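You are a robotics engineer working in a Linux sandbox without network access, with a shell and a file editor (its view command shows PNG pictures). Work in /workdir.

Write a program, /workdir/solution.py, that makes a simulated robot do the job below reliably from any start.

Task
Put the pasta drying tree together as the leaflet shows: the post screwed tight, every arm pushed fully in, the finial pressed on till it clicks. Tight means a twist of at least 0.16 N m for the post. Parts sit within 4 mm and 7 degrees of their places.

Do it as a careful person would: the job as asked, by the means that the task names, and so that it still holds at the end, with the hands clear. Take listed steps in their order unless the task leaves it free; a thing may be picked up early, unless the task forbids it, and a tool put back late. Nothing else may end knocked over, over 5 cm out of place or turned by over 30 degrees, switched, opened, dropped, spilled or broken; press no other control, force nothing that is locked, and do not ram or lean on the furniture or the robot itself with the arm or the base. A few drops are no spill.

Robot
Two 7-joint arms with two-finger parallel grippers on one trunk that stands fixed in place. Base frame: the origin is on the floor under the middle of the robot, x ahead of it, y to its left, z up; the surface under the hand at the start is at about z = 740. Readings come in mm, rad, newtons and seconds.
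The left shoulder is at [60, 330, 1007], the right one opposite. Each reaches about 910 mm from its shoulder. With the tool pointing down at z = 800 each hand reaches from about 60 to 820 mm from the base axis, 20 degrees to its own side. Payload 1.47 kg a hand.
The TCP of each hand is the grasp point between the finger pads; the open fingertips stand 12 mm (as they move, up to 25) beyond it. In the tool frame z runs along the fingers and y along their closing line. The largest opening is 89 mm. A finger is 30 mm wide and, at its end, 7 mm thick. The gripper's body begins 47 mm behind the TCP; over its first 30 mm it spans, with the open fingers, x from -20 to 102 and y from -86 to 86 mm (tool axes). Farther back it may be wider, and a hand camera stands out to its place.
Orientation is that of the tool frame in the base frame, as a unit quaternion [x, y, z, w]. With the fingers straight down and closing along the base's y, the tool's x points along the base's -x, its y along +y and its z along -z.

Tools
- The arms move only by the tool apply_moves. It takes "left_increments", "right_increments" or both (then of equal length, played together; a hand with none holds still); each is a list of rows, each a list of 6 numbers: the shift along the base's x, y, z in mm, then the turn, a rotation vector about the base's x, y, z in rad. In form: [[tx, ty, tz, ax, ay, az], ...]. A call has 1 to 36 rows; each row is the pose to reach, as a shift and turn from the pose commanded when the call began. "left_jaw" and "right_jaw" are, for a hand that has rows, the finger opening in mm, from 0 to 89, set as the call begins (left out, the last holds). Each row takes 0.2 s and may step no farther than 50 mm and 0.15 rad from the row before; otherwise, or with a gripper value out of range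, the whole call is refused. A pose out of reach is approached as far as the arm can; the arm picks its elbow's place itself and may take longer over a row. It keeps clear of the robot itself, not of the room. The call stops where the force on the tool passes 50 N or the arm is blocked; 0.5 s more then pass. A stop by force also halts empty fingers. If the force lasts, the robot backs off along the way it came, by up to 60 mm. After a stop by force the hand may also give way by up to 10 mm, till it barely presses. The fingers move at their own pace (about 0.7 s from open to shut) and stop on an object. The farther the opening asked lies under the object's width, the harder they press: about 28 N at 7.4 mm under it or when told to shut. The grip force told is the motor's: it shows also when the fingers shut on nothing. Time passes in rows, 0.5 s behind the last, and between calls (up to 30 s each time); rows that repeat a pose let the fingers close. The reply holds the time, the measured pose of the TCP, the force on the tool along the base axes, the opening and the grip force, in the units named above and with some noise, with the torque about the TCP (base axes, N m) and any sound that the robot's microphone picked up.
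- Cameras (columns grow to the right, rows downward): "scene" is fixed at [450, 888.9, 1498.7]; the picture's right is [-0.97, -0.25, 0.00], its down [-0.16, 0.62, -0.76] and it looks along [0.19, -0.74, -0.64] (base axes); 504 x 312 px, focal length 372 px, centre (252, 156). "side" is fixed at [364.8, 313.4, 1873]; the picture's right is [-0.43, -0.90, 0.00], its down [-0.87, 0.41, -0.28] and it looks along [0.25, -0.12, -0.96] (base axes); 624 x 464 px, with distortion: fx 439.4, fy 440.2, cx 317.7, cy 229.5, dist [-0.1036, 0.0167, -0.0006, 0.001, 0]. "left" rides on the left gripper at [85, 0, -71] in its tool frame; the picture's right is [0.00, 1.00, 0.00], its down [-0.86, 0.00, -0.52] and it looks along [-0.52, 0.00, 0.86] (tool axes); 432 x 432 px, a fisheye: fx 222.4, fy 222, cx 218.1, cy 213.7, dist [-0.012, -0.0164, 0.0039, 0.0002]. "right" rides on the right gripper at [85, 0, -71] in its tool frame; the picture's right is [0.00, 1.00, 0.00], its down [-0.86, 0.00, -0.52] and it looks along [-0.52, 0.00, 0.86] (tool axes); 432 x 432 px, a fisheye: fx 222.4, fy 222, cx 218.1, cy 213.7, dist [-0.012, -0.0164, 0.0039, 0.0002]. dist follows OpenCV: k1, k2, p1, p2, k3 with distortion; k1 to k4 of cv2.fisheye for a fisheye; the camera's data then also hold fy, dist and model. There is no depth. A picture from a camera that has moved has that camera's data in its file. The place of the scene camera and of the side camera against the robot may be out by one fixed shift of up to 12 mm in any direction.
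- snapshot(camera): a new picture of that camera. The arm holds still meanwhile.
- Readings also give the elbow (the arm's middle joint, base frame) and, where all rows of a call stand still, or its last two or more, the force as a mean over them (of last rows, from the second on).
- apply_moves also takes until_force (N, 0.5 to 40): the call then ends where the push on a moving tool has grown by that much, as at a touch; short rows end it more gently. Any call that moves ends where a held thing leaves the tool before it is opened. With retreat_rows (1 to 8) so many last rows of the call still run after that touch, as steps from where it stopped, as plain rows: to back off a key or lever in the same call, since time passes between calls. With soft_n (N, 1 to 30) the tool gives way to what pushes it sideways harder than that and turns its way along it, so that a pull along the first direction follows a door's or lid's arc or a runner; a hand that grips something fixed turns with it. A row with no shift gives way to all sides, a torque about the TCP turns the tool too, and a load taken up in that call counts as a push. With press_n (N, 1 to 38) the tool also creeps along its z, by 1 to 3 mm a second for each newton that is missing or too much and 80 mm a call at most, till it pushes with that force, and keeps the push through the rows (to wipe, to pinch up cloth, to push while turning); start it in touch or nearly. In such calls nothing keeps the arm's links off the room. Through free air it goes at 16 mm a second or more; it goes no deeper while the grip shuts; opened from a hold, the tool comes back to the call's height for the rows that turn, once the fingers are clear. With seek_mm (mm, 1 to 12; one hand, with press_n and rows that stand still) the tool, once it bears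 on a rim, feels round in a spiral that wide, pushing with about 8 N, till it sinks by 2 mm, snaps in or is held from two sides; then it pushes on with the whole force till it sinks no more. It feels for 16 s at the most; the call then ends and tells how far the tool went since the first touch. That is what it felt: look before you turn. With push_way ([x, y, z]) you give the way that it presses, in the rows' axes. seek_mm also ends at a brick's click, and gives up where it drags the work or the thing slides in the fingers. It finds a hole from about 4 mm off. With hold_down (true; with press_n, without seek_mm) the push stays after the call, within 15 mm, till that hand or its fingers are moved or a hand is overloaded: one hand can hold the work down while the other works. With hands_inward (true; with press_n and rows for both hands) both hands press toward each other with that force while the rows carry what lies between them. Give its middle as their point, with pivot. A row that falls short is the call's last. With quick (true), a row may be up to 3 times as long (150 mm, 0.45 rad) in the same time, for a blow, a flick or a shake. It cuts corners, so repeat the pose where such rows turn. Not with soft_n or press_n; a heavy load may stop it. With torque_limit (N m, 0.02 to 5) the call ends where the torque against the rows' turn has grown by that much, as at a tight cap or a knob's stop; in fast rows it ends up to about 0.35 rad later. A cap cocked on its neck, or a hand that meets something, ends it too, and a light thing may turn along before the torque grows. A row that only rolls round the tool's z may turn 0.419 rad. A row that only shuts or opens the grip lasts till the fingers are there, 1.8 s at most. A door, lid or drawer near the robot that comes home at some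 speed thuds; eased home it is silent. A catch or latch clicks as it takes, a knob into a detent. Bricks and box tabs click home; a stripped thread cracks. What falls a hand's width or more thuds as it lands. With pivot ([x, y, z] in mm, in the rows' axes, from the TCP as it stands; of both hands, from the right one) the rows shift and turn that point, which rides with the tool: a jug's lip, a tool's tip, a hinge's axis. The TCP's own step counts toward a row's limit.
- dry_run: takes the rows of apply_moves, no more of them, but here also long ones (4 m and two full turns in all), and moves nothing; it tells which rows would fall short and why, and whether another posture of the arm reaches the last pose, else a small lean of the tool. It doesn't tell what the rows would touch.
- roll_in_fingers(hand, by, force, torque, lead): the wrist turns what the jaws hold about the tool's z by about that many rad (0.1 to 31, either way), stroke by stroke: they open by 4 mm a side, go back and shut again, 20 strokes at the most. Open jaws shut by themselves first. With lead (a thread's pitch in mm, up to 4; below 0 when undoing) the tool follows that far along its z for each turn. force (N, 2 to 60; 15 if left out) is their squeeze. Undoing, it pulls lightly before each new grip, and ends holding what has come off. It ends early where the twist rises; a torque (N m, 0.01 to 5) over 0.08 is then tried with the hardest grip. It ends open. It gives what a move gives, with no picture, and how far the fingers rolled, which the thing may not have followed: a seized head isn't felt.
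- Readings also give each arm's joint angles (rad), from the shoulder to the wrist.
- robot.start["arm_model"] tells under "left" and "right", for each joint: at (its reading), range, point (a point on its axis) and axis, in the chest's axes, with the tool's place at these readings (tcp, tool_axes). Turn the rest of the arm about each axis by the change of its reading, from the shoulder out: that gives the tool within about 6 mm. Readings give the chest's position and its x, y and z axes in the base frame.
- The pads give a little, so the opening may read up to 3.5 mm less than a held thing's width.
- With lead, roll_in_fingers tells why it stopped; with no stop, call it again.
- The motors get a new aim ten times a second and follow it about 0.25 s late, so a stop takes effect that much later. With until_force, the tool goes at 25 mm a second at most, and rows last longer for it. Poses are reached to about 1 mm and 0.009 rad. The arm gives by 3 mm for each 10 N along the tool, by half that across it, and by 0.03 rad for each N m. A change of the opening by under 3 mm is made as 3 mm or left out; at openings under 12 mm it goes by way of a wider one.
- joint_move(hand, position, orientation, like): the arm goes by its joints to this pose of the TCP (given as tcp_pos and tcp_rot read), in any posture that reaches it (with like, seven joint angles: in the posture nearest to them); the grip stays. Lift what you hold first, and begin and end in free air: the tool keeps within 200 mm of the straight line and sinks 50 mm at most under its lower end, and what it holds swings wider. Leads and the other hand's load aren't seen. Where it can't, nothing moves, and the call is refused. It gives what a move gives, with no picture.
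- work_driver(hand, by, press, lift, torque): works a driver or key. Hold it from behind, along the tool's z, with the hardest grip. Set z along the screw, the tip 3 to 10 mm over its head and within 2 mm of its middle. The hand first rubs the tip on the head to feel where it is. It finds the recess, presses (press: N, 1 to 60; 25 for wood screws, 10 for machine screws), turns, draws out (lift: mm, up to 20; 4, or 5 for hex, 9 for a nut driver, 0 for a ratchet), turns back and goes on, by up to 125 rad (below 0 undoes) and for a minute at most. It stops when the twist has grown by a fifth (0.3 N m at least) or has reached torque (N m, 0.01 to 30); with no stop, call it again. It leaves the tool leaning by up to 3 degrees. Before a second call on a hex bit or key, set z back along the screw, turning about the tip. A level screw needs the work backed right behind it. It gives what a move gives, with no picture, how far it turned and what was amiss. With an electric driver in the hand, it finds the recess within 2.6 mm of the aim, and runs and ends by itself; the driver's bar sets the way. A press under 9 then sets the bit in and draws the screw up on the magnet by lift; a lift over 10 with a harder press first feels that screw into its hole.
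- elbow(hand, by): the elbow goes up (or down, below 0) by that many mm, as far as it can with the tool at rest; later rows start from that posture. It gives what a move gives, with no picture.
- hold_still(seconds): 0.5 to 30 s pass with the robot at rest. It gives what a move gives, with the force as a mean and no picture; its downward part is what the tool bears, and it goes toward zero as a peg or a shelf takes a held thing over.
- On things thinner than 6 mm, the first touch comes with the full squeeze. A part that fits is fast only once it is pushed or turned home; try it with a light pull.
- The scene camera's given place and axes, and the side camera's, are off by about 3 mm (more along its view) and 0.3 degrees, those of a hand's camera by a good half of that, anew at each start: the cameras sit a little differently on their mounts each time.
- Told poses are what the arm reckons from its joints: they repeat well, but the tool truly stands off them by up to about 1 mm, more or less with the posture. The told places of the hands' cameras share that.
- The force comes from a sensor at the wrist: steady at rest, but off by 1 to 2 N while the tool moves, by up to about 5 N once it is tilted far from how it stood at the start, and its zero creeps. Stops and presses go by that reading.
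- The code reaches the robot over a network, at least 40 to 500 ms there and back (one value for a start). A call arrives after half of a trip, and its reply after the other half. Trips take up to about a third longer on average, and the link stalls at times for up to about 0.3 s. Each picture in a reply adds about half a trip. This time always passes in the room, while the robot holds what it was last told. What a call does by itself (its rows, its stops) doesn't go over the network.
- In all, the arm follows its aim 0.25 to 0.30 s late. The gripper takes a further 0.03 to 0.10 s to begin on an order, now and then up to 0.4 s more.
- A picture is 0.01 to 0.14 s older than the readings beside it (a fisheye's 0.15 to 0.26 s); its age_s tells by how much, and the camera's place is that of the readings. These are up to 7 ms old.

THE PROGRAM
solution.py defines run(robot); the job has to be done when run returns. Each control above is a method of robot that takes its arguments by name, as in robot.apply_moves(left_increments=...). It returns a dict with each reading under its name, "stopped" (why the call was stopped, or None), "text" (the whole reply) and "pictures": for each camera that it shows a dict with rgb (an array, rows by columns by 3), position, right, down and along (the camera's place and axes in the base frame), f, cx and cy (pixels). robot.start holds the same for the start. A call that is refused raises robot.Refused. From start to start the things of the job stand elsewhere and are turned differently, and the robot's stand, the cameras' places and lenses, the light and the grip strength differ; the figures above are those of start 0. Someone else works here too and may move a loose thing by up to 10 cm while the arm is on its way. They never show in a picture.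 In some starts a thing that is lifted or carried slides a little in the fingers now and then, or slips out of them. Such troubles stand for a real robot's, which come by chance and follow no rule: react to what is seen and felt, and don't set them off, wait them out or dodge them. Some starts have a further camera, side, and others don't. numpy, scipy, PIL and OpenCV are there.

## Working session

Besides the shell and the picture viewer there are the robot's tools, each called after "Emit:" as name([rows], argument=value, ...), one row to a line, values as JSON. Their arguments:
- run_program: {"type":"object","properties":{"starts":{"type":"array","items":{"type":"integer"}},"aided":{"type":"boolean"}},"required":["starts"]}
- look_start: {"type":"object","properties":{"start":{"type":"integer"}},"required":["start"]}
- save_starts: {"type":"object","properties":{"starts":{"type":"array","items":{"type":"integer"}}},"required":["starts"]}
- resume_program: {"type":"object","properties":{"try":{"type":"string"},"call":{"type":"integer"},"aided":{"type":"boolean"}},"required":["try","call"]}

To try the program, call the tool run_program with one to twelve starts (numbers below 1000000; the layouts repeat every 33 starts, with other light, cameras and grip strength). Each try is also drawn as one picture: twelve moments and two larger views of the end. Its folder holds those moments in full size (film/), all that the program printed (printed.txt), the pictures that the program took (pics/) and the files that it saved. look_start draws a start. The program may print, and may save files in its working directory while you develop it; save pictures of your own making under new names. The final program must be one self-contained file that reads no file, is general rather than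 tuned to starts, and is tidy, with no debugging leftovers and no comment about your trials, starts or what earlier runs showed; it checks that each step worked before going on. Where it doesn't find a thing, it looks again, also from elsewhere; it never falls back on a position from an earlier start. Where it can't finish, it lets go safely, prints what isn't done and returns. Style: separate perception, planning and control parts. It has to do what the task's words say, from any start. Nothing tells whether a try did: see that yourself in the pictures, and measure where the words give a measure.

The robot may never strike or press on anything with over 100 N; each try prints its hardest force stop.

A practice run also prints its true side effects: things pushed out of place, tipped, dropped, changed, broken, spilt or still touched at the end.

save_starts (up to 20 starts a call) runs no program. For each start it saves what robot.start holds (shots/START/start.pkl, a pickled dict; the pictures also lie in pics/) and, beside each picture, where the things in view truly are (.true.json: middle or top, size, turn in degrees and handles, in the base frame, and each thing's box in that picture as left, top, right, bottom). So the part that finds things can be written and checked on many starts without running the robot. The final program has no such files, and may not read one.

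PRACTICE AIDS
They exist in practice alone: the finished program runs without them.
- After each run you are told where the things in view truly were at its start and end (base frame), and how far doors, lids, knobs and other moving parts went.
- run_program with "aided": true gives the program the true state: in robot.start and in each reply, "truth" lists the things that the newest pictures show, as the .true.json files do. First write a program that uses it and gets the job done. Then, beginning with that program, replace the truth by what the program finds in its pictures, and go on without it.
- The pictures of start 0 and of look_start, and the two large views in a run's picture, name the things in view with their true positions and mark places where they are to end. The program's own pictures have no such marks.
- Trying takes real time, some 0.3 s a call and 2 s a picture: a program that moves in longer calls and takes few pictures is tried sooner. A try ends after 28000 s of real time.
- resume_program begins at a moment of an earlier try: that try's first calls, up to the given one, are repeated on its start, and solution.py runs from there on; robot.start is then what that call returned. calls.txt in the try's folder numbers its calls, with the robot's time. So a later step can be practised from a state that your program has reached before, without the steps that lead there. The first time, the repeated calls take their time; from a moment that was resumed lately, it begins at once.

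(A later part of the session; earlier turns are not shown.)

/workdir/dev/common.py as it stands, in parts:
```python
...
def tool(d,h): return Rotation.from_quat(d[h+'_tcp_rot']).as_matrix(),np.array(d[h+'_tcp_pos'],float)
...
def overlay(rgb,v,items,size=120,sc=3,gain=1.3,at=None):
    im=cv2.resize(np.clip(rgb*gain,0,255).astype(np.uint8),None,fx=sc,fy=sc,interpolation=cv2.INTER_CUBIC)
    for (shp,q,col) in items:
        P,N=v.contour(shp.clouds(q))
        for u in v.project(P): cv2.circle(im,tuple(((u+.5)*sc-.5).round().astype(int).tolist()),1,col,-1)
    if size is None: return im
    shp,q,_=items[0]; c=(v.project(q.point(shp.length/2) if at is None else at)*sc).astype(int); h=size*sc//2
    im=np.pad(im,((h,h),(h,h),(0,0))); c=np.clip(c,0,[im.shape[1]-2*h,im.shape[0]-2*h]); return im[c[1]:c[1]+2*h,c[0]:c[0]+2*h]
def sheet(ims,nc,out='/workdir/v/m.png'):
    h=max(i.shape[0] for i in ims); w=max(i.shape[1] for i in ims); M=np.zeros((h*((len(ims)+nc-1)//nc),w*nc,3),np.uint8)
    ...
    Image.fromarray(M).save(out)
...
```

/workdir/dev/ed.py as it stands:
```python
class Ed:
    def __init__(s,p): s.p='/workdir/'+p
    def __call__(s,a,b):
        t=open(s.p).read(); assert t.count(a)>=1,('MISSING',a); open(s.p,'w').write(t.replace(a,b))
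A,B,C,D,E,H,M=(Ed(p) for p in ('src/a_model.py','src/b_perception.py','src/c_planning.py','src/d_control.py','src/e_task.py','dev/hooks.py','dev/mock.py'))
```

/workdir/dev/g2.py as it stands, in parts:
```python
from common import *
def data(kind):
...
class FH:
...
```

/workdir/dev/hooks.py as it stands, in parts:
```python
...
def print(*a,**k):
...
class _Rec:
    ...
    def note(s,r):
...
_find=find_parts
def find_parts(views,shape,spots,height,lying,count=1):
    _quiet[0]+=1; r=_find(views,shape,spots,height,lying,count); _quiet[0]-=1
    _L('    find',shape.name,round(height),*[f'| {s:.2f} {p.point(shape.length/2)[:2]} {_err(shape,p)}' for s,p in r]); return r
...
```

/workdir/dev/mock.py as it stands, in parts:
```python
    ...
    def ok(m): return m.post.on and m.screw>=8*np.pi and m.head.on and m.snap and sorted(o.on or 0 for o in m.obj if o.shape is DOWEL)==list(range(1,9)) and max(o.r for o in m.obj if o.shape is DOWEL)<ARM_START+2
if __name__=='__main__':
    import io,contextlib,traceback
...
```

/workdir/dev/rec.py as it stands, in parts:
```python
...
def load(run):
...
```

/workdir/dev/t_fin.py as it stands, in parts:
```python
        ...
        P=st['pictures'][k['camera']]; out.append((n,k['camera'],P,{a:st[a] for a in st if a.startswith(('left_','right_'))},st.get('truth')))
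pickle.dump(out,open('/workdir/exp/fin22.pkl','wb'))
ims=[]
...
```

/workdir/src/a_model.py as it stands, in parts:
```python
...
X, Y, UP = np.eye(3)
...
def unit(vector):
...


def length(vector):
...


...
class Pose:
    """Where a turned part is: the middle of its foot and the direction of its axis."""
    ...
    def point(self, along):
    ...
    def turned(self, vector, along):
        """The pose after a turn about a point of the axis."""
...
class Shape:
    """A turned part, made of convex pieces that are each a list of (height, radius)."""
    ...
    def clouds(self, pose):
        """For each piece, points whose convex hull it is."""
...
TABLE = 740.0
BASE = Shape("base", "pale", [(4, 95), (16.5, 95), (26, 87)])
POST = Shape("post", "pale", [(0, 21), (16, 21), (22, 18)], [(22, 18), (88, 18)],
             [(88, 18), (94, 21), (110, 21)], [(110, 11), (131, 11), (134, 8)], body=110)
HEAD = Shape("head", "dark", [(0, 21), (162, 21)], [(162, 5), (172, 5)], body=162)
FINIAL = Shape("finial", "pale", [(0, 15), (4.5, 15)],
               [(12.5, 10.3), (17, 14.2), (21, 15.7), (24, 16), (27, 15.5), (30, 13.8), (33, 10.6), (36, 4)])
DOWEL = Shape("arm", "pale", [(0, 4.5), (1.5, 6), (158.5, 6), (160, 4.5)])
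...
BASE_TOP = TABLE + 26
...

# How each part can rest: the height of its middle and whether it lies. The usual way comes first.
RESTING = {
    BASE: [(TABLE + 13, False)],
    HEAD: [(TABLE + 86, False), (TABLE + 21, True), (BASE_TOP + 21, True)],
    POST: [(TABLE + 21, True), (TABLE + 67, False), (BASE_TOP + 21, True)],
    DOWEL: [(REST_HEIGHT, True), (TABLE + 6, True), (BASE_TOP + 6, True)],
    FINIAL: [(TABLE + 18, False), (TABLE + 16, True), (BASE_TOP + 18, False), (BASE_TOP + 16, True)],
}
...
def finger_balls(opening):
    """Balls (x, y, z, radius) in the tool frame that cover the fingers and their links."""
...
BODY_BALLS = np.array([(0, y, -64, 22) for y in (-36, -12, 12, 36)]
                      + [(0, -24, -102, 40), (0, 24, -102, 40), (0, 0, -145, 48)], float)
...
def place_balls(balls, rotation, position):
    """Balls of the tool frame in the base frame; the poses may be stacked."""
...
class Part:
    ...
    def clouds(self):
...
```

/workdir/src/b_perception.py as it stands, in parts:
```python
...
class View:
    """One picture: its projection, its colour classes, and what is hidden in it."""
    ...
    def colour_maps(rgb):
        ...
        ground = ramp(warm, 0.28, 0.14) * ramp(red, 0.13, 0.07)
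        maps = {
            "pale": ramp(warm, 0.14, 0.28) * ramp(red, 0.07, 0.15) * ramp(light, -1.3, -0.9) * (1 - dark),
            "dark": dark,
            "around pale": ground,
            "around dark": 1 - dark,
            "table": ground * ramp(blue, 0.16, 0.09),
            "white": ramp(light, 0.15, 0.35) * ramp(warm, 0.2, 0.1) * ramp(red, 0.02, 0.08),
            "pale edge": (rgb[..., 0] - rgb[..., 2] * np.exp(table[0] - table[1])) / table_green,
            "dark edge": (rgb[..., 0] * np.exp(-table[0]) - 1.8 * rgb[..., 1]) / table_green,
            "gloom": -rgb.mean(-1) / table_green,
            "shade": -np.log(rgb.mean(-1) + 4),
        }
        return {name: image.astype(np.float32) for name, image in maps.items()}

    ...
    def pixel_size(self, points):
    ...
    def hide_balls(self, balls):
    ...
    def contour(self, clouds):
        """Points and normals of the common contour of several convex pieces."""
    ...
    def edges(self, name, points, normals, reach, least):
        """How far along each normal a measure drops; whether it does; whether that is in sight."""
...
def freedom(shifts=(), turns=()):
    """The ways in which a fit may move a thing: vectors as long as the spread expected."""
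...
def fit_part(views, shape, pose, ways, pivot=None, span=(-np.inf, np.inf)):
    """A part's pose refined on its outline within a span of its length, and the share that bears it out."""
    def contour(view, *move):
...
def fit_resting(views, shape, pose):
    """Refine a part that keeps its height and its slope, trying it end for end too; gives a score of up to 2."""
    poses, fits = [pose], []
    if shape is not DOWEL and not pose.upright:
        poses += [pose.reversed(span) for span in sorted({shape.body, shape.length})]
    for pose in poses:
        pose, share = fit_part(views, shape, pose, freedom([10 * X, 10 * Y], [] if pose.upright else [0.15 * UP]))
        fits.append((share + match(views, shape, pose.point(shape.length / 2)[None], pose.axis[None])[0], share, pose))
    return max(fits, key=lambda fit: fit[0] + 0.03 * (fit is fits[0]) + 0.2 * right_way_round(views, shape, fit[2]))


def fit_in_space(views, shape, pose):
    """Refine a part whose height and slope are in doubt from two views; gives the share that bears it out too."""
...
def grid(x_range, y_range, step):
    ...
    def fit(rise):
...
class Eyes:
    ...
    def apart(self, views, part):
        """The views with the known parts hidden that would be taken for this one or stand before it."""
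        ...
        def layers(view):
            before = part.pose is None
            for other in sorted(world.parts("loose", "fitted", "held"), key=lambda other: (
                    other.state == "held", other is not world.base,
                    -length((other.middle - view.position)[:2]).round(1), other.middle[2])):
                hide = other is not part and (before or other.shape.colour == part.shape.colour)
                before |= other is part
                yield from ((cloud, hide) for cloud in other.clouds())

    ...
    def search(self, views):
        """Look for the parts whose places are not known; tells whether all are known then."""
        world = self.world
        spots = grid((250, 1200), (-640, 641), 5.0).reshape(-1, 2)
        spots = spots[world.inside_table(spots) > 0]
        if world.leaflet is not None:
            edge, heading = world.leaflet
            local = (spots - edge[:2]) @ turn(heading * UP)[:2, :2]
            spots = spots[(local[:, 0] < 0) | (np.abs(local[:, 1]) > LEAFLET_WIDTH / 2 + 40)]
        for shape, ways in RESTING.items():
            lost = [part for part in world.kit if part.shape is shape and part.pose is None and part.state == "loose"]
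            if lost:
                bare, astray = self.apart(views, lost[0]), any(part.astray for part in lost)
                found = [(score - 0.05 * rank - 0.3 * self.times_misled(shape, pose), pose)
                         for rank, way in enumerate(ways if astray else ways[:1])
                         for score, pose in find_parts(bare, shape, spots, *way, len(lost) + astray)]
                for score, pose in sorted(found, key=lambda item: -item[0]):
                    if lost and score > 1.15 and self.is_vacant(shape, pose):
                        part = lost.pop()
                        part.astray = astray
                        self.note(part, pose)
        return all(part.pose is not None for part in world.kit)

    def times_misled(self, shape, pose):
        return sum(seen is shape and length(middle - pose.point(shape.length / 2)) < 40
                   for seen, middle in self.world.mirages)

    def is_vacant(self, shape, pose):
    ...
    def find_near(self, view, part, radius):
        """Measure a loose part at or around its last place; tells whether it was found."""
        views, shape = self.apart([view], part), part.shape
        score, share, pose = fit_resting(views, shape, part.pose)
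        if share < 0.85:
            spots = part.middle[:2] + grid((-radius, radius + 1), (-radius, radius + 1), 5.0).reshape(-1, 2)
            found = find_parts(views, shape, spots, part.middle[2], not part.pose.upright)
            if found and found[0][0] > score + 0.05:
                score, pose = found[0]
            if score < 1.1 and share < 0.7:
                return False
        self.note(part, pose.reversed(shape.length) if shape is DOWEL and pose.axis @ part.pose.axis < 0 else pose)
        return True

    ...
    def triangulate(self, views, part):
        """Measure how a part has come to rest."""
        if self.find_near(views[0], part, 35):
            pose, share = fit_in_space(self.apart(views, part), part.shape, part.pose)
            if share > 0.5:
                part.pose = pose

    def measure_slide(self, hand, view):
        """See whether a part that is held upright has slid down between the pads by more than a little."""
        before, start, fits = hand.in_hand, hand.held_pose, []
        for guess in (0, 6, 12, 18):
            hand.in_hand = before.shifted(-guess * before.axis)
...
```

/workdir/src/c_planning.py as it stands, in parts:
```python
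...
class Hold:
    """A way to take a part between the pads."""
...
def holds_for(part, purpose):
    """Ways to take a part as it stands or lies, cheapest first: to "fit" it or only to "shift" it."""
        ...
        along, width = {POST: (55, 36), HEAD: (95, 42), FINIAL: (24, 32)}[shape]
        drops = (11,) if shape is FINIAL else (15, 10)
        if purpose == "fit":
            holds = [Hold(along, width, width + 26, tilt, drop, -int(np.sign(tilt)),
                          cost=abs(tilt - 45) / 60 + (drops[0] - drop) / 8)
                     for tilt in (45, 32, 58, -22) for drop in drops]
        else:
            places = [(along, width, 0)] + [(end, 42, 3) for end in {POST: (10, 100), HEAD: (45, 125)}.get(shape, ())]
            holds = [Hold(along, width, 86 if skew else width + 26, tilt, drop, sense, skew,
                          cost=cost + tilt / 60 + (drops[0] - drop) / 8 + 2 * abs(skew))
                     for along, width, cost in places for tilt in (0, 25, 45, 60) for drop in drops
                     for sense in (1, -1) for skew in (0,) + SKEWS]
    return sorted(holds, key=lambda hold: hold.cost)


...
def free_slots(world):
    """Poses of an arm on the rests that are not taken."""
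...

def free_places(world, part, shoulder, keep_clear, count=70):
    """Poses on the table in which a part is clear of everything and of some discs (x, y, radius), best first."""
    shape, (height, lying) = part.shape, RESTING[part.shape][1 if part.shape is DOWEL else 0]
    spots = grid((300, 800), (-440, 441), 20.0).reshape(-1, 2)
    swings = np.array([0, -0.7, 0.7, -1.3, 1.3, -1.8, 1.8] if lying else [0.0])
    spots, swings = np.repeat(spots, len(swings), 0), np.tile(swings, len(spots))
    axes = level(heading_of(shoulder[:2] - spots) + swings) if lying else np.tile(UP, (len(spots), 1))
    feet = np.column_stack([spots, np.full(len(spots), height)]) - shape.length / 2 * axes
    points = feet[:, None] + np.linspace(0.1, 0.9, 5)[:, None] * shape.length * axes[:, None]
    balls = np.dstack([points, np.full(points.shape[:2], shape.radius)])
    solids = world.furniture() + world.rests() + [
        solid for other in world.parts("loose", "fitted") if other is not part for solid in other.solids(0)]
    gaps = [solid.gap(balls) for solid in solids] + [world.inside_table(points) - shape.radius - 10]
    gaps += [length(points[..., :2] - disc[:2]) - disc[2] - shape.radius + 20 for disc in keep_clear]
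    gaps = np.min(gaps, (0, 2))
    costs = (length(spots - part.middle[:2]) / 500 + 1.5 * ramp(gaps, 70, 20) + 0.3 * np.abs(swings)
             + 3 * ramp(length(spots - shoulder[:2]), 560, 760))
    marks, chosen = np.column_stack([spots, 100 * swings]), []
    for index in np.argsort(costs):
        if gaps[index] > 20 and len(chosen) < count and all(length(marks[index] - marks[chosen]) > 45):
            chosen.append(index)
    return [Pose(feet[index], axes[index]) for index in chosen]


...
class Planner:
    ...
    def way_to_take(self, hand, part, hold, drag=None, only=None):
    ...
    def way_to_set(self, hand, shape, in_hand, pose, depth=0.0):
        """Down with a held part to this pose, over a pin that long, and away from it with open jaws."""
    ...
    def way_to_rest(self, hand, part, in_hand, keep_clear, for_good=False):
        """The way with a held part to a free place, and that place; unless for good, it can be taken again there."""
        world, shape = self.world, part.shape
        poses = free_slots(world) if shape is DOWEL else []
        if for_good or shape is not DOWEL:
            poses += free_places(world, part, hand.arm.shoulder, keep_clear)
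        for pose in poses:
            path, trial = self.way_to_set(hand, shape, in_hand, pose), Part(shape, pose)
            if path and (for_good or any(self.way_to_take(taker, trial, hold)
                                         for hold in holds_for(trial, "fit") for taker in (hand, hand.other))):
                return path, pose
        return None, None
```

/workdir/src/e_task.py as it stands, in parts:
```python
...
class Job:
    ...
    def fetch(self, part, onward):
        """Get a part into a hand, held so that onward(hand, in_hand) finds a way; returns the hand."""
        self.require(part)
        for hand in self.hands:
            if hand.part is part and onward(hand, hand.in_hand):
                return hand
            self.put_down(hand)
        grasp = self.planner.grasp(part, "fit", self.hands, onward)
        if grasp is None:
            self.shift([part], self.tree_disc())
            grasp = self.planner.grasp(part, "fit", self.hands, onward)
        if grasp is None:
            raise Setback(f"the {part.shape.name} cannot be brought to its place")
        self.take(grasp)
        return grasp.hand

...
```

View /workdir/v/m.png

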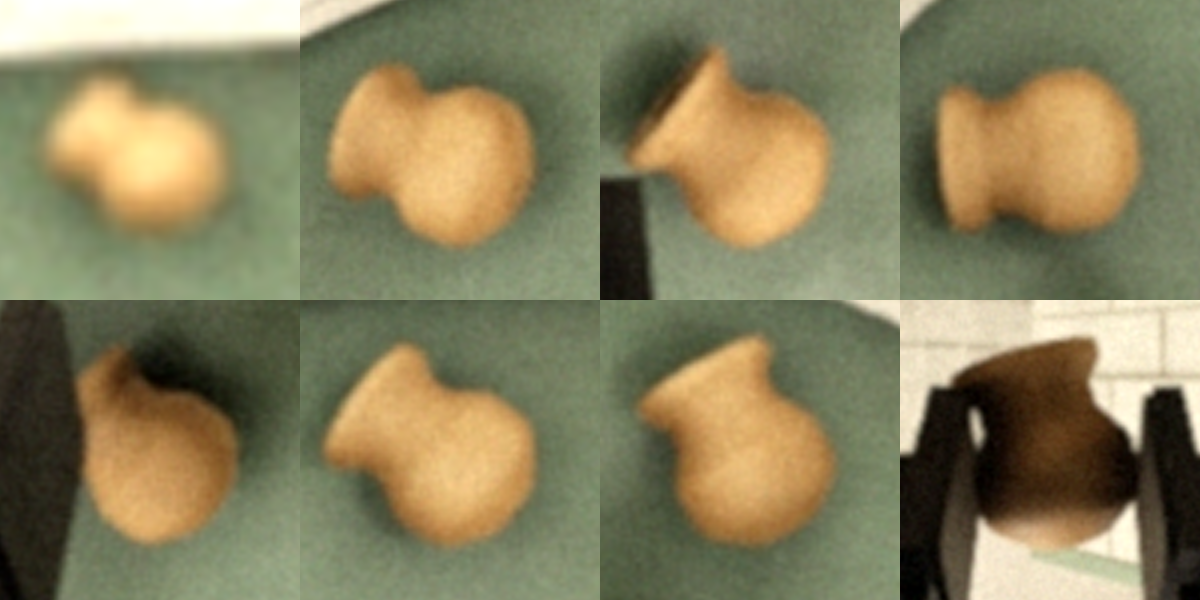

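```bash
cd /workdir/dev && grep "mount" ../runs/027_start22/log.txt; cat > t_fin2.py <<'E'
from common import *
import cv2
D=pickle.load(open('/workdir/exp/fin22.pkl','rb'))
import re
me=np.array([float(x) for x in re.findall(r'-?[\d.]+',[l for l in open('/workdir/runs/027_start22/log.txt') if 'mount' in l][0].split('mount')[1])[:3]])
V={}
for n,c,P,st,T in D:
    if c=='left':
        R,p=tool(st,c); v=View(P,R@me); v.hide_balls(place_balls(np.vstack([finger_balls(st['left_gripper_width']),BODY_BALLS]),R,p)); V[n]=v
ball=[(17,14.2),(21,15.7),(24,16),(27,15.5),(30,13.8),(33,10.6),(36,4)]
F=Shape('finial','pale',[(0,15),(4.5,15),(9,11.7)],[(9,11.7),(13.5,11.7)],[(13.5,11.7)]+ball)
if __name__=='__main__':
    a=unit([-.56,-.83,0.05]); p0=Pose(np.array([676,292,756.])-18*a,a); ims=[]; rows=[]
    for n in (409,412,417,441,445):
        v=V[n]; q,sh=fit_part([v],F,p0,freedom([5*X,5*Y],[0.1*UP])); print(n,sh,q.point(18),q.axis)
        P,N=v.contour(F.clouds(q)); off,found,_=v.edges('pale edge',P,N,3,0.06); al=(P-q.foot)@q.axis
        rows+=[(a_,o*v.pixel_size(p_)) for a_,o,p_,f in zip(al,off,P,found) if f]
        ims.append(overlay(dict((d[0],d[2]) for d in D)[n]['rgb'],v,[(F,q,(255,0,255))],80,4,1.0))
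    rows=np.array(rows)
    for lo in range(-1,37,2):
        m=(rows[:,0]>=lo)&(rows[:,0]<lo+2)
        if m.any(): print(lo+1,m.sum(),'%.2f'%np.median(rows[m,1]),end=' | ')
    sheet(ims,5)
E
python3 t_fin2.py
```

```text
[3 8]     mount [ 1.1  1.4 -0.1] 0.67
[4 8]     mount [-1.6 -0.9 -0.6] 0.89
[89 155]   L 21 [513.   49.6 881.4] F [ 1.8 -0.1  0.6] Tz -0.25 w 41.7 torque=0.22 STOP stopped in row 2 (left hand): the torque grew by the amount asked; the 
409 0.8888888888888888 [675.97 292.84 756.  ] [-0.57 -0.82  0.05]
412 0.9387755102040817 [675.81 293.19 756.  ] [-0.58 -0.81  0.05]
417 0.8909090909090909 [676.55 292.11 756.  ] [-0.56 -0.83  0.05]
441 0.9245283018867925 [676.54 292.9  756.  ] [-0.57 -0.82  0.05]
445 0.8727272727272727 [676.69 293.12 756.  ] [-0.57 -0.82  0.05]
0 65 0.36 | 2 5 0.29 | 4 10 -0.96 | 6 9 -0.96 | 8 18 -0.18 | 10 5 -0.02 | 12 7 0.33 | 14 16 0.80 | 16 12 0.65 | 18 8 0.56 | 20 9 0.41 | 22 8 0.05 | 24 8 -0.02 | 26 8 0.03 | 28 10 0.31 | 30 10 0.40 | 32 19 0.30 | 34 15 0.69 | 36 24 0.72 | 
```

```bash
cd /workdir/dev && python3 - <<'E'
from ed import *
A('''FINIAL = Shape("finial", "pale", [(0, 15), (4.5, 15)],
               [(12.5, 10.3), (17, 14.2), (21, 15.7), (24, 16), (27, 15.5), (30, 13.8), (33, 10.6), (36, 4)])''',
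'''FINIAL = Shape("finial", "pale", [(0, 15), (3.5, 15), (8, 11.5)], [(8, 11.5), (12, 11.5)],
               [(12, 11.5), (17, 14.6), (21, 15.8), (24, 16), (27, 15.5), (30, 13.8), (33, 10.6), (36, 4)])''')
A('''# How each part can rest: the height of its middle and whether it lies. The usual way comes first.
RESTING = {
    BASE: [(TABLE + 13, False)],
    HEAD: [(TABLE + 86, False), (TABLE + 21, True), (BASE_TOP + 21, True)],
    POST: [(TABLE + 21, True), (TABLE + 67, False), (BASE_TOP + 21, True)],
''','''# How each part can rest: the height of its middle and whether it lies. The usual way comes first.
# From the third on, the part rests on the base or, if it is an arm, on other arms.
RESTING = {
    BASE: [(TABLE + 13, False)],
    HEAD: [(TABLE + 86, False), (TABLE + 21, True), (BASE_TOP + 21, True)],
    POST: [(TABLE + 21, True), (TABLE + 67, False), (BASE_TOP + 21, True)],
''')
B('''    if shape is not DOWEL and not pose.upright:
        poses +=''','''    if shape is FINIAL and not pose.upright:
        poses += [pose.turned(angle * UP, shape.length / 2) for angle in np.radians(np.arange(30, 360, 30))]
    elif shape is not DOWEL and not pose.upright:
        poses +=''')
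B('''trying it end for end too;''','''trying it turned round too;''')
B('''hide = other is not part and (before or other.shape.colour == part.shape.colour)''',
  '''in_the_way = before and other is not world.base
                hide = other is not part and (in_the_way or other.shape.colour == part.shape.colour)''')
B('''        for shape, ways in RESTING.items():
            lost = [part for part in world.kit if part.shape is shape and part.pose is None and part.state == "loose"]
            if lost:
                bare, astray = self.apart(views, lost[0]), any(part.astray for part in lost)
                found = [(score - 0.05 * rank - 0.3 * self.times_misled(shape, pose), pose)
                         for rank, way in enumerate(ways if astray else ways[:1])
                         for score, pose in find_parts(bare, shape, spots, *way, len(lost) + astray)]
                for score, pose in sorted(found, key=lambda item: -item[0]):
                    if lost and score > 1.15 and self.is_vacant(shape, pose):
                        part = lost.pop()
                        part.astray = astray
                        self.note(part, pose)
        return all(part.pose is not None for part in world.kit)

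    def times_misled(self, shape, pose):
        return sum(seen is shape and length(middle - pose.point(shape.length / 2)) < 40
                   for seen, middle in self.world.mirages)
''','''        for shape in RESTING:
            lost = [part for part in world.kit if part.shape is shape and part.pose is None and part.state == "loose"]
            astray = any(part.astray for part in lost)
            for pose in self.sightings(self.apart(views, lost[0]), shape, spots, len(lost), astray) if lost else ():
                if lost and self.is_vacant(shape, pose):
                    part = lost.pop()
                    part.astray = astray
                    self.note(part, pose)
        return all(part.pose is not None for part in world.kit)

    def sightings(self, views, shape, spots, count, astray):
        """Likely poses of parts of one shape, best first. Places that have misled before count for less."""
        world, found = self.world, []
        for rank, way in enumerate(RESTING[shape] if astray else RESTING[shape][:1]):
            if rank > 1 and shape is not DOWEL:
                if world.base.pose is None:
                    break
                spots = spots[length(spots - world.base.middle[:2]) < BASE.radius]
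            for score, pose in find_parts(views, shape, spots, *way, count + astray):
                misled = sum(other is shape and length(middle - pose.point(shape.length / 2)) < 40
                             for other, middle in world.mirages)
                found.append((score - 0.05 * rank - 0.3 * misled, pose))
        return [pose for score, pose in sorted(found, key=lambda item: -item[0]) if score > 1.15]
''')
B('''            spots = part.middle[:2] + grid((-radius, radius + 1), (-radius, radius + 1), 5.0).reshape(-1, 2)
            found = find_parts(views, shape, spots, part.middle[2], not part.pose.upright)''',
'''            found = find_parts(views, shape, spots_around(part.middle, radius), part.middle[2], not part.pose.upright)''')
B('''def find_parts(views''','''def spots_around(point, radius):
    return point[:2] + grid((-radius, radius + 1), (-radius, radius + 1), 5.0).reshape(-1, 2)


def find_parts(views''')
B('''        """Measure how a part has come to rest."""
        if self.find_near(views[0], part, 35):
            pose, share = fit_in_space(self.apart(views, part), part.shape, part.pose)
            if share > 0.5:
                part.pose = pose
''','''        """Measure how a part has come to rest."""
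        starts = [part.pose] if self.find_near(views[0], part, 35) else []
        views, shape = self.apart(views, part), part.shape
        for way in RESTING[shape][:2] if shape is not DOWEL else ():
            starts += [pose for _, pose in find_parts(views, shape, spots_around(part.middle, 45), *way)]
        fits = [fit_in_space(views, shape, start) for start in starts]
        pose, share = max(fits, key=lambda fit: fit[1] + 0.03 * (fit is fits[0]), default=(None, 0.0))
        if share > 0.5:
            part.pose = pose
''')
C('''def free_places(world, part, shoulder, keep_clear, count=70):
    """Poses on the table in which a part is clear of everything and of some discs (x, y, radius), best first."""
    shape, (height, lying) = part.shape, RESTING[part.shape][1 if part.shape is DOWEL else 0]
''','''def free_places(world, part, way, shoulder, keep_clear, count=70):
    """Poses of a part that rests this way, clear of everything and of some discs (x, y, radius), best first."""
    shape, (height, lying) = part.shape, way
''')
C('''        poses = free_slots(world) if shape is DOWEL else []
        if for_good or shape is not DOWEL:
            poses += free_places(world, part, hand.arm.shoulder, keep_clear)
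        for pose in poses:
            path, trial = self.way_to_set(hand, shape, in_hand, pose), Part(shape, pose)
            if path and (for_good or any(self.way_to_take(taker, trial, hold)
                                         for hold in holds_for(trial, "fit") for taker in (hand, hand.other))):
                return path, pose
        return None, None
''','''        for rank, way in enumerate(RESTING[shape][:2]):
            if shape is DOWEL and rank == 0:
                poses = free_slots(world)
            else:
                poses = free_places(world, part, way, hand.arm.shoulder, keep_clear)
            for pose in poses:
                path, trial = self.way_to_set(hand, shape, in_hand, pose), Part(shape, pose)
                if path and (for_good or any(self.way_to_take(taker, trial, hold)
                                             for hold in holds_for(trial, "fit") for taker in (hand, hand.other))):
                    return replace(path, cost=path.cost + 4 * rank), pose
        return None, None
''')
C('''for along, width, cost in places for tilt in (0, 25, 45, 60) for drop in drops''','''for along, width, cost in places for tilt in tilts for drop in drops''')
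C('''            holds = [Hold(along, width, 86 if skew else width + 26, tilt, drop, sense, skew,
                          cost=cost + tilt / 60 +''','''            tilts = (0, 25, 45, 60) + ((-22, -35) if shape is FINIAL else ())
            holds = [Hold(along, width, 86 if skew else width + 26, tilt, drop, sense, skew,
                          cost=cost + abs(tilt) / 60 +''')
E('''        grasp = self.planner.grasp(part, "fit", self.hands, onward)
        if grasp is None:
            self.shift''','''        toppled = part.shape is FINIAL and not part.pose.upright        # it is stood up first, for a true hold
        grasp = None if toppled else self.planner.grasp(part, "fit", self.hands, onward)
        if grasp is None:
            self.shift''')
E
cat > t_fin3.py <<'E'
from t_fin2 import *
class W: pass
for ns in ((405,),(409,412),(438,441),(417,),(445,)):
    vs=[V[n] for n in ns]
    for way in RESTING[FINIAL][:2]:
        t=time.time(); r=find_parts(vs,FINIAL,spots_around(np.array([676,292.]),60),*way,2)
        print(ns,way,[(round(s,2),p.point(18),p.axis) for s,p in r],'%.1fs'%(time.time()-t))
        if r and len(vs)>1: p,s=fit_in_space(vs,FINIAL,r[0][1]); print('    space',round(s,2),p.point(18),p.axis)
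E
python3 t_fin3.py | sed 's/array//g'; sed -n 1,30p t_held.py | cut -c1-200
```

```text
(405,) (758.0, False) [(np.float64(1.13), ([678.64, 290.49, 758.  ]), ([0., 0., 1.])), (np.float64(1.1), ([679.28, 291.69, 758.  ]), ([0., 0., 1.]))] 0.0s
(405,) (756.0, True) [(np.float64(1.78), ([676.36, 293.15, 756.  ]), ([-0.58, -0.81,  0.  ])), (np.float64(1.73), ([676.67, 293.22, 756.  ]), ([-0.67, -0.75,  0.  ]))] 0.2s
(409, 412) (758.0, False) [(np.float64(1.23), ([674.97, 291.89, 758.  ]), ([0., 0., 1.]))] 0.0s
    space 0.66 [673.75 290.17 749.6 ] [0. 0. 1.]
(409, 412) (756.0, True) [(np.float64(1.91), ([675.91, 292.94, 756.  ]), ([-0.61, -0.79,  0.  ]))] 0.3s
    space 0.97 [675.97 293.03 756.01] [-0.61 -0.79  0.08]
(438, 441) (758.0, False) [(np.float64(1.16), ([674.41, 290.27, 758.  ]), ([0., 0., 1.]))] 0.0s
    space 0.61 [674.62 289.77 758.  ] [0. 0. 1.]
(438, 441) (756.0, True) [(np.float64(1.75), ([676.58, 292.43, 756.  ]), ([-0.65, -0.76,  0.  ]))] 0.3s
    space 0.92 [676.49 292.43 755.91] [-0.63 -0.77  0.08]
(417,) (758.0, False) [(np.float64(1.6), ([673.81, 289.61, 758.  ]), ([0., 0., 1.]))] 0.0s
(417,) (756.0, True) [(np.float64(1.58), ([676.81, 291.57, 756.  ]), ([-0.65, -0.76,  0.  ]))] 0.2s
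(445,) (758.0, False) [(np.float64(1.25), ([673.63, 292.18, 758.  ]), ([0., 0., 1.]))] 0.0s
(445,) (756.0, True) [(np.float64(1.42), ([676.73, 292.52, 756.  ]), ([-0.66, -0.75,  0.  ]))] 0.1s
from g2 import *
from collections import defaultdict
R=defaultdict(list)
for d in data('held'):
    ey,w,v,h=setup(d); sh=h.part.shape
    if sh is DOWEL: continue
    t=true(d,sh); i0=h.in_hand; v.position=v.position-0.5*d['R'][:,2]
    if t is None: continue
    e0=(h.held_pose.point(sh.length/2)-t)[2]; row=[]
    for s,c in((0,0),(6,0),(11,0),(17,0),(0,8),(0,-8)):
        if sh is FINIAL and s>8: continue
        h.in_hand=i0.shifted((s-(e0 if abs(e0)>4 else 0))*i0.axis+c*np.cross(i0.axis,Y))
        ey.measure_held(h,v); e=h.held_pose.point(sh.length/2)-t; R[sh.name,s,c].append((e[2],length(e[:2])))
for k,a in R.items(): a=np.array(a); print(k,'z',a[:,0].round(0).astype(int),'\n      xy',a[:,1].round(0).astype(int))
```

```bash
cd /workdir; ls; cat build.sh; wc -l src/*.py; awk 'length>120{print FILENAME": "FNR}' src/*.py; ls dev; ls runs | tail -20
```

```text
__pycache__
build.sh
dev
exp
mk.sh
mont.py
pics
runs
shots
solution.py
src
src_v1
start0
summ.py
t1.py
t2.py
t3.py
v
#!/bin/sh
# ./build.sh -> clean solution.py ; ./build.sh dev -> with logging hooks
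cd /workdir; cat src/[a-e]_*.py > solution.py
[ "$1" = dev ] && printf '\n\nexec(compile(open("/workdir/dev/hooks.py").read(), "hooks.py", "exec"))\n' >> solution.py
python3 -m py_compile solution.py && wc -l solution.py
   349 src/a_model.py
   710 src/b_perception.py
   549 src/c_planning.py
   171 src/d_control.py
   703 src/e_task.py
  2482 total
colstat.py
common.py
dbg_set.py
dbg_travel.py
ed.py
g2.py
grab.py
grab2.py
holes.py
hooks.py
layouts.pkl
mklay.py
mock.py
prof.py
rec.py
replay.py
slips.py
stress.json
stress_a.json
t_balls.py
t_end.py
t_end2.py
t_fin.py
t_fin2.py
t_fin3.py
t_find.py
t_fit.py
t_head.py
t_head2.py
t_head3.py
t_held.py
t_held2.py
t_hole.py
t_hole2.py
t_mount.py
t_mount2.py
t_near.py
t_near2.py
t_near3.py
t_reach.py
t_ref.py
t_ref2.py
t_stud.py
t_tq.py
022_start11
023_start1
023_start10
023_start11
023_start12
023_start29
023_start4
023_start6
023_start8
024_start13
024_start14
024_start17
024_start18
024_start20
024_start21
025_start17
026_start17
027_start13
027_start17
027_start22
```

```bash
cd /workdir; cat src/a_model.py
```

```text
"""Assemble a wooden pasta drying tree with a two-armed robot.

The program has five parts: the model of the kit and the gripper, perception,
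planning, control, and the job itself. Lengths are in mm, angles in rad, and
places in the robot's base frame unless a name says otherwise.
"""
import copy
import heapq
import itertools
from collections import Counter
from dataclasses import dataclass, replace
from functools import partial

import cv2
import numpy as np
from scipy.spatial.distance import cdist
from scipy.spatial.transform import Rotation

# =============================================================================
# Model: geometry helpers, the kit and the gripper
# =============================================================================

X, Y, UP = np.eye(3)
SIDES = ("left", "right")


class Setback(Exception):
    """A step did not work out; it may be tried again."""


class Refusal(Setback):
    """The robot would not do what was asked, and has not moved."""


class Slip(Setback):
    """A part has left the fingers, its foot being at this place."""

    def __init__(self, part, place):
        super().__init__(f"the {part.shape.name} slipped out of the fingers")
        self.part, self.place = part, place


def unit(vector):
    vector = np.asarray(vector, float)
    return vector / (np.linalg.norm(vector, axis=-1, keepdims=True) + 1e-12)


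def length(vector):
    return np.linalg.norm(vector, axis=-1)


def wrap(angle):
    return (angle + np.pi) % (2 * np.pi) - np.pi


def ramp(value, low, high):
    return np.clip((value - low) / (high - low), 0.0, 1.0)


def level(heading):
    """The horizontal unit vector with this heading."""
    return np.stack([np.cos(heading), np.sin(heading), np.zeros_like(heading)], -1)


def heading_of(vector):
    return np.arctan2(vector[..., 1], vector[..., 0])


def at_height(point, z):
    return np.array([point[0], point[1], z])


def turn(vector):
    return Rotation.from_rotvec(vector).as_matrix()


def turn_vector(rotation):
    return Rotation.from_matrix(rotation).as_rotvec()


def turn_onto(start, goal):
    """The shortest rotation that takes one direction to another."""
    normal = np.cross(start, goal)
    return turn(unit(normal) * np.arctan2(length(normal), start @ goal))


def frame(z, y):
    """The rotation with this z axis and a y axis as near to y as may be."""
    x, z = np.broadcast_arrays(unit(np.cross(y, z)), unit(z))
    return np.stack([x, np.cross(z, x), z], -1)


def pointing(heading, tilt):
    """A hand that leans from straight down toward its camera's heading (or away, below 0)."""
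    return frame(level(heading) * np.sin(tilt) - UP * np.cos(tilt), level(heading - np.pi / 2))


@dataclass(frozen=True, eq=False)
class Pose:
    """Where a turned part is: the middle of its foot and the direction of its axis."""
    foot: np.ndarray
    axis: np.ndarray

    def point(self, along):
        return self.foot + np.multiply.outer(along, self.axis)

    def moved(self, rotation, shift):
        return Pose(rotation @ self.foot + shift, rotation @ self.axis)

    def seen_from(self, rotation, origin):
        return Pose(rotation.T @ (self.foot - origin), rotation.T @ self.axis)

    def shifted(self, shift):
        return Pose(self.foot + shift, self.axis)

    def turned(self, vector, along):
        """The pose after a turn about a point of the axis."""
        axis = turn(vector) @ self.axis
        return Pose(self.point(along) - along * axis, axis)

    def reversed(self, span):
        return Pose(self.point(span), -self.axis)

    @property
    def upright(self):
        return self.axis[2] > 0.9

    @property
    def rotation(self):
        return frame(self.axis, Y if self.upright else UP)


class Shape:
    """A turned part, made of convex pieces that are each a list of (height, radius)."""

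    def __init__(self, name, colour, *pieces, body=None):
        self.name, self.colour = name, colour
        self.pieces = [np.array(piece, float) for piece in pieces]
        self.length, self.radius = np.vstack(self.pieces).max(0)
        self.body = body or self.length     # the length that looks the same end for end

    def radius_at(self, along):
        return np.max([np.interp(along, *piece.T, left=0, right=0) for piece in self.pieces], 0)

    def clouds(self, pose):
        """For each piece, points whose convex hull it is."""
        angles = np.linspace(0, 2 * np.pi, 96 if self.radius > 50 else 48, endpoint=False)
        ring = level(angles) @ turn_onto(UP if pose.axis[2] > 0 else -UP, pose.axis).T
        return [np.vstack([pose.point(along) + radius * ring for along, radius in piece])
                for piece in self.pieces]


TABLE = 740.0
BASE = Shape("base", "pale", [(4, 95), (16.5, 95), (26, 87)])
POST = Shape("post", "pale", [(0, 21), (16, 21), (22, 18)], [(22, 18), (88, 18)],
             [(88, 18), (94, 21), (110, 21)], [(110, 11), (131, 11), (134, 8)], body=110)
HEAD = Shape("head", "dark", [(0, 21), (162, 21)], [(162, 5), (172, 5)], body=162)
FINIAL = Shape("finial", "pale", [(0, 15), (3.5, 15), (8, 11.5)], [(8, 11.5), (12, 11.5)],
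               [(12, 11.5), (17, 14.6), (21, 15.8), (24, 16), (27, 15.5), (30, 13.8), (33, 10.6), (36, 4)])
DOWEL = Shape("arm", "pale", [(0, 4.5), (1.5, 6), (158.5, 6), (160, 4.5)])
FITTED_DOWEL = Shape("arm", "pale", [(30, 6), (158.5, 6), (160, 4.5)])      # what stands out of the head

BASE_TOP = TABLE + 26
SHOULDER = BASE_TOP + 110            # of the screwed-in post; the head stands on it
HEAD_TOP = SHOULDER + 162
THREAD_TURNS, THREAD_LENGTH = 4, 5.0
STUD_LENGTH, TENON_LENGTH, PEG_LENGTH = 12.0, 24.0, 10.0
HOLE_HEIGHTS = 35.5 + 16.0 * np.arange(8)           # over the head's foot
HOLE_ANGLES = np.radians(135.0) * np.arange(8)      # from the lowest hole
HOLE_RADIUS, HOLE_DEPTH = 6.5, 30.0
ARM_START = HEAD.radius - HOLE_DEPTH                # inner end of a fitted arm, from the axis
ARM_DROOP = 0.033                                   # of a fitted arm, by the play in its hole
REST_HEIGHT = TABLE + 20                            # of an arm's axis on its rest
LEAFLET_WIDTH, LEAFLET_HEIGHT, LEAFLET_LEAN = 420.0, 265.0, 134.0

# How each part can rest: the height of its middle and whether it lies. The usual way comes first.
# From the third on, the part rests on the base or, if it is an arm, on other arms.
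RESTING = {
    BASE: [(TABLE + 13, False)],
    HEAD: [(TABLE + 86, False), (TABLE + 21, True), (BASE_TOP + 21, True)],
    POST: [(TABLE + 21, True), (TABLE + 67, False), (BASE_TOP + 21, True)],
    DOWEL: [(REST_HEIGHT, True), (TABLE + 6, True), (BASE_TOP + 6, True)],
    FINIAL: [(TABLE + 18, False), (TABLE + 16, True), (BASE_TOP + 18, False), (BASE_TOP + 16, True)],
}

FINGER_WIDTH, FINGER_THICKNESS = 30.0, 7.0
CAMERA_IN_TOOL = np.array([85.0, 0.0, -71.0])
CAMERA_TILT = np.radians(31)         # of a hand whose camera looks straight down


def fingertip(opening):
    """How far the fingertips stand beyond the TCP; they swing on links as they shut."""
    return np.sqrt(55.0 ** 2 - (opening / 2 - 9) ** 2) - 30.0


def finger_balls(opening):
    """Balls (x, y, z, radius) in the tool frame that cover the fingers and their links."""
    y, z = opening / 2, fingertip(opening)
    one = [(x, y + 3.5, z - 3.5, 3.5) for x in (-12, -4, 4, 12)]
    one += [(x, y + 6, z - back, 6) for x in (-9.5, 0, 9.5) for back in (13, 23, 33)]
    one += [(0, y + 14, z - 46, 14), (0, y + 26, z - 61, 16), (0, y / 2 + 36, z / 2 - 76, 18)]
    return np.vstack([one, np.multiply(one, (1, -1, 1, 1))])


BODY_BALLS = np.array([(0, y, -64, 22) for y in (-36, -12, 12, 36)]
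                      + [(0, -24, -102, 40), (0, 24, -102, 40), (0, 0, -145, 48)], float)
CAMERA_BALLS = np.array([(86, 0, -78, 23), (66, 0, -106, 14), (48, 0, -124, 14)], float)


def hand_balls(opening):
    return np.vstack([finger_balls(opening), BODY_BALLS, CAMERA_BALLS])


def part_balls(shape, pose):
    along = np.linspace(shape.radius, shape.length - shape.radius, int(shape.length / shape.radius / 1.5) + 1)
    return np.column_stack([pose.point(along), np.full(len(along), 1.2 * shape.radius)])


def place_balls(balls, rotation, position):
    """Balls of the tool frame in the base frame; the poses may be stacked."""
    centres = balls[:, :3] @ np.swapaxes(rotation, -1, -2) + position[..., None, :]
    return np.concatenate([centres, np.broadcast_to(balls[:, 3:], centres.shape[:-1] + (1,))], -1)


@dataclass(frozen=True, eq=False)
class Solid:
    """A box (three half sizes) or a cylinder about its z (radius, half length), with the room it needs."""
    centre: np.ndarray
    rotation: np.ndarray
    half: tuple
    room: float

    def gap(self, balls):
        local = (balls[..., :3] - self.centre) @ self.rotation
        if len(self.half) == 2:
            local = np.stack([length(local[..., :2]), local[..., 2]], -1)
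        over = np.abs(local) - self.half
        return length(np.maximum(over, 0)) + np.minimum(over.max(-1), 0) - balls[..., 3] - self.room


@dataclass(eq=False)
class Part:
    shape: Shape
    pose: Pose = None               # None while its place is not known
    state: str = "loose"            # or "held", or "fitted"
    hole: int = None                # of a fitted arm
    astray: bool = False            # whether it may rest in an unusual way
    doubted: bool = False           # whether a close look has failed to find it at its place

    def lose(self):
        self.state, self.pose, self.hole, self.astray = "loose", None, None, True

    @property
    def middle(self):
        return self.pose.point(self.shape.length / 2)

    def clouds(self):
        return (self.shape if self.hole is None else FITTED_DOWEL).clouds(self.pose)

    def solids(self, room):
        return [Solid(self.pose.point((piece[0, 0] + piece[-1, 0]) / 2), self.pose.rotation,
                      (piece[:, 1].max(), (piece[-1, 0] - piece[0, 0]) / 2), room)
                for piece in self.shape.pieces]


class World:
    """What is known of the table and the things on it."""

    def __init__(self):
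        self.front, self.wall, self.slope = 300.0, 950.0, 0.0
        self.leaflet = None
        self.base, self.post, self.head, self.finial = (Part(shape) for shape in (BASE, POST, HEAD, FINIAL))
        self.arms = [Part(DOWEL) for _ in HOLE_HEIGHTS]
        self.slots = []             # poses of arms on the rests, also of those taken since
        self.hole_heading = None    # of the lowest hole in the fitted head
        self.mirages = []           # (shape, middle) of finds that a close look has not borne out

    @property
    def kit(self):
        return [self.base, self.head, self.post, *self.arms, self.finial]

    def parts(self, *states):
        return [part for part in self.kit if part.state in states and part.pose is not None]

    def tree(self):
        return [self.base] + self.parts("fitted")

    def fitted_arms(self):
        return [arm for arm in self.arms if arm.state == "fitted"]

    def loose_top(self):
        """The height over which a hand passes anything loose, wherever that has been put."""
        return TABLE + (185 if self.head.state == "loose" else 75)

    def on_axis(self, z):
        return at_height(self.base.pose.foot, z)

    def arm_pose(self, hole, heading=None):
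        """The pose of an arm that is fully in this hole, as the head stands or while the hole has this heading."""
        heading = self.hole_heading + HOLE_ANGLES[hole] if heading is None else heading
        return Pose(self.on_axis(SHOULDER + HOLE_HEIGHTS[hole]) + ARM_START * level(heading), level(heading))

    def place_tree(self, middle):
        """Put the base here, and with it all that is fitted to it."""
        self.base.pose = Pose(at_height(middle, TABLE), UP)
        for part, z in ((self.post, BASE_TOP), (self.head, SHOULDER), (self.finial, HEAD_TOP)):
            if part.state == "fitted":
                part.pose = Pose(self.on_axis(z), UP)
        self.turn_head(self.hole_heading)

    def catch(self, part, place):
        """A part that slips out right over its pin is taken to be on it, until a look or a touch tells otherwise."""
        due = [other for other in (self.post, self.head, self.finial) if other.state != "fitted"][:1]
        if part in due and self.base.pose is not None and length((place - self.base.pose.foot)[:2]) < 8:
            part.state = "fitted"
            self.place_tree(self.base.pose.foot)

    def turn_head(self, hole_heading):
        self.hole_heading = hole_heading
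        for arm in self.fitted_arms():
            seat = self.arm_pose(arm.hole)
            arm.pose = Pose(seat.foot, unit(seat.axis - ARM_DROOP * UP))

    def inside_table(self, spots):
        """How far spots are from the table's front edge and from the wall."""
        x = spots[..., 0] - self.slope * spots[..., 1]
        return np.minimum(x - self.front, self.wall - x)

    def rests(self):
        solids = []
        for slot in self.slots:
            rotation, middle = frame(UP, np.cross(UP, slot.axis)), slot.point(DOWEL.length / 2)
            solids.append(Solid(at_height(middle, TABLE), rotation, (56, 24, 5), 0.5))
            solids += [Solid(at_height(middle + side * slot.axis, TABLE), rotation, (7, 24, 21), 1.5)
                       for side in (-56, 56)]
        return solids

    def furniture(self):
        solids = [Solid(np.array([self.wall + 500, 0, TABLE]), turn(-np.arctan(self.slope) * UP),
                        (500, 2000, 2000), 25)]
        if self.leaflet is not None:
            edge, heading = self.leaflet
            rise = LEAFLET_LEAN * level(heading) + LEAFLET_HEIGHT * UP
            rotation = frame(rise, level(heading + np.pi / 2))
            solids.append(Solid(edge + rise / 2 + 50 * rotation[:, 0], rotation,
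                                (50, LEAFLET_WIDTH / 2, length(rise) / 2), 10))
        return solids
```

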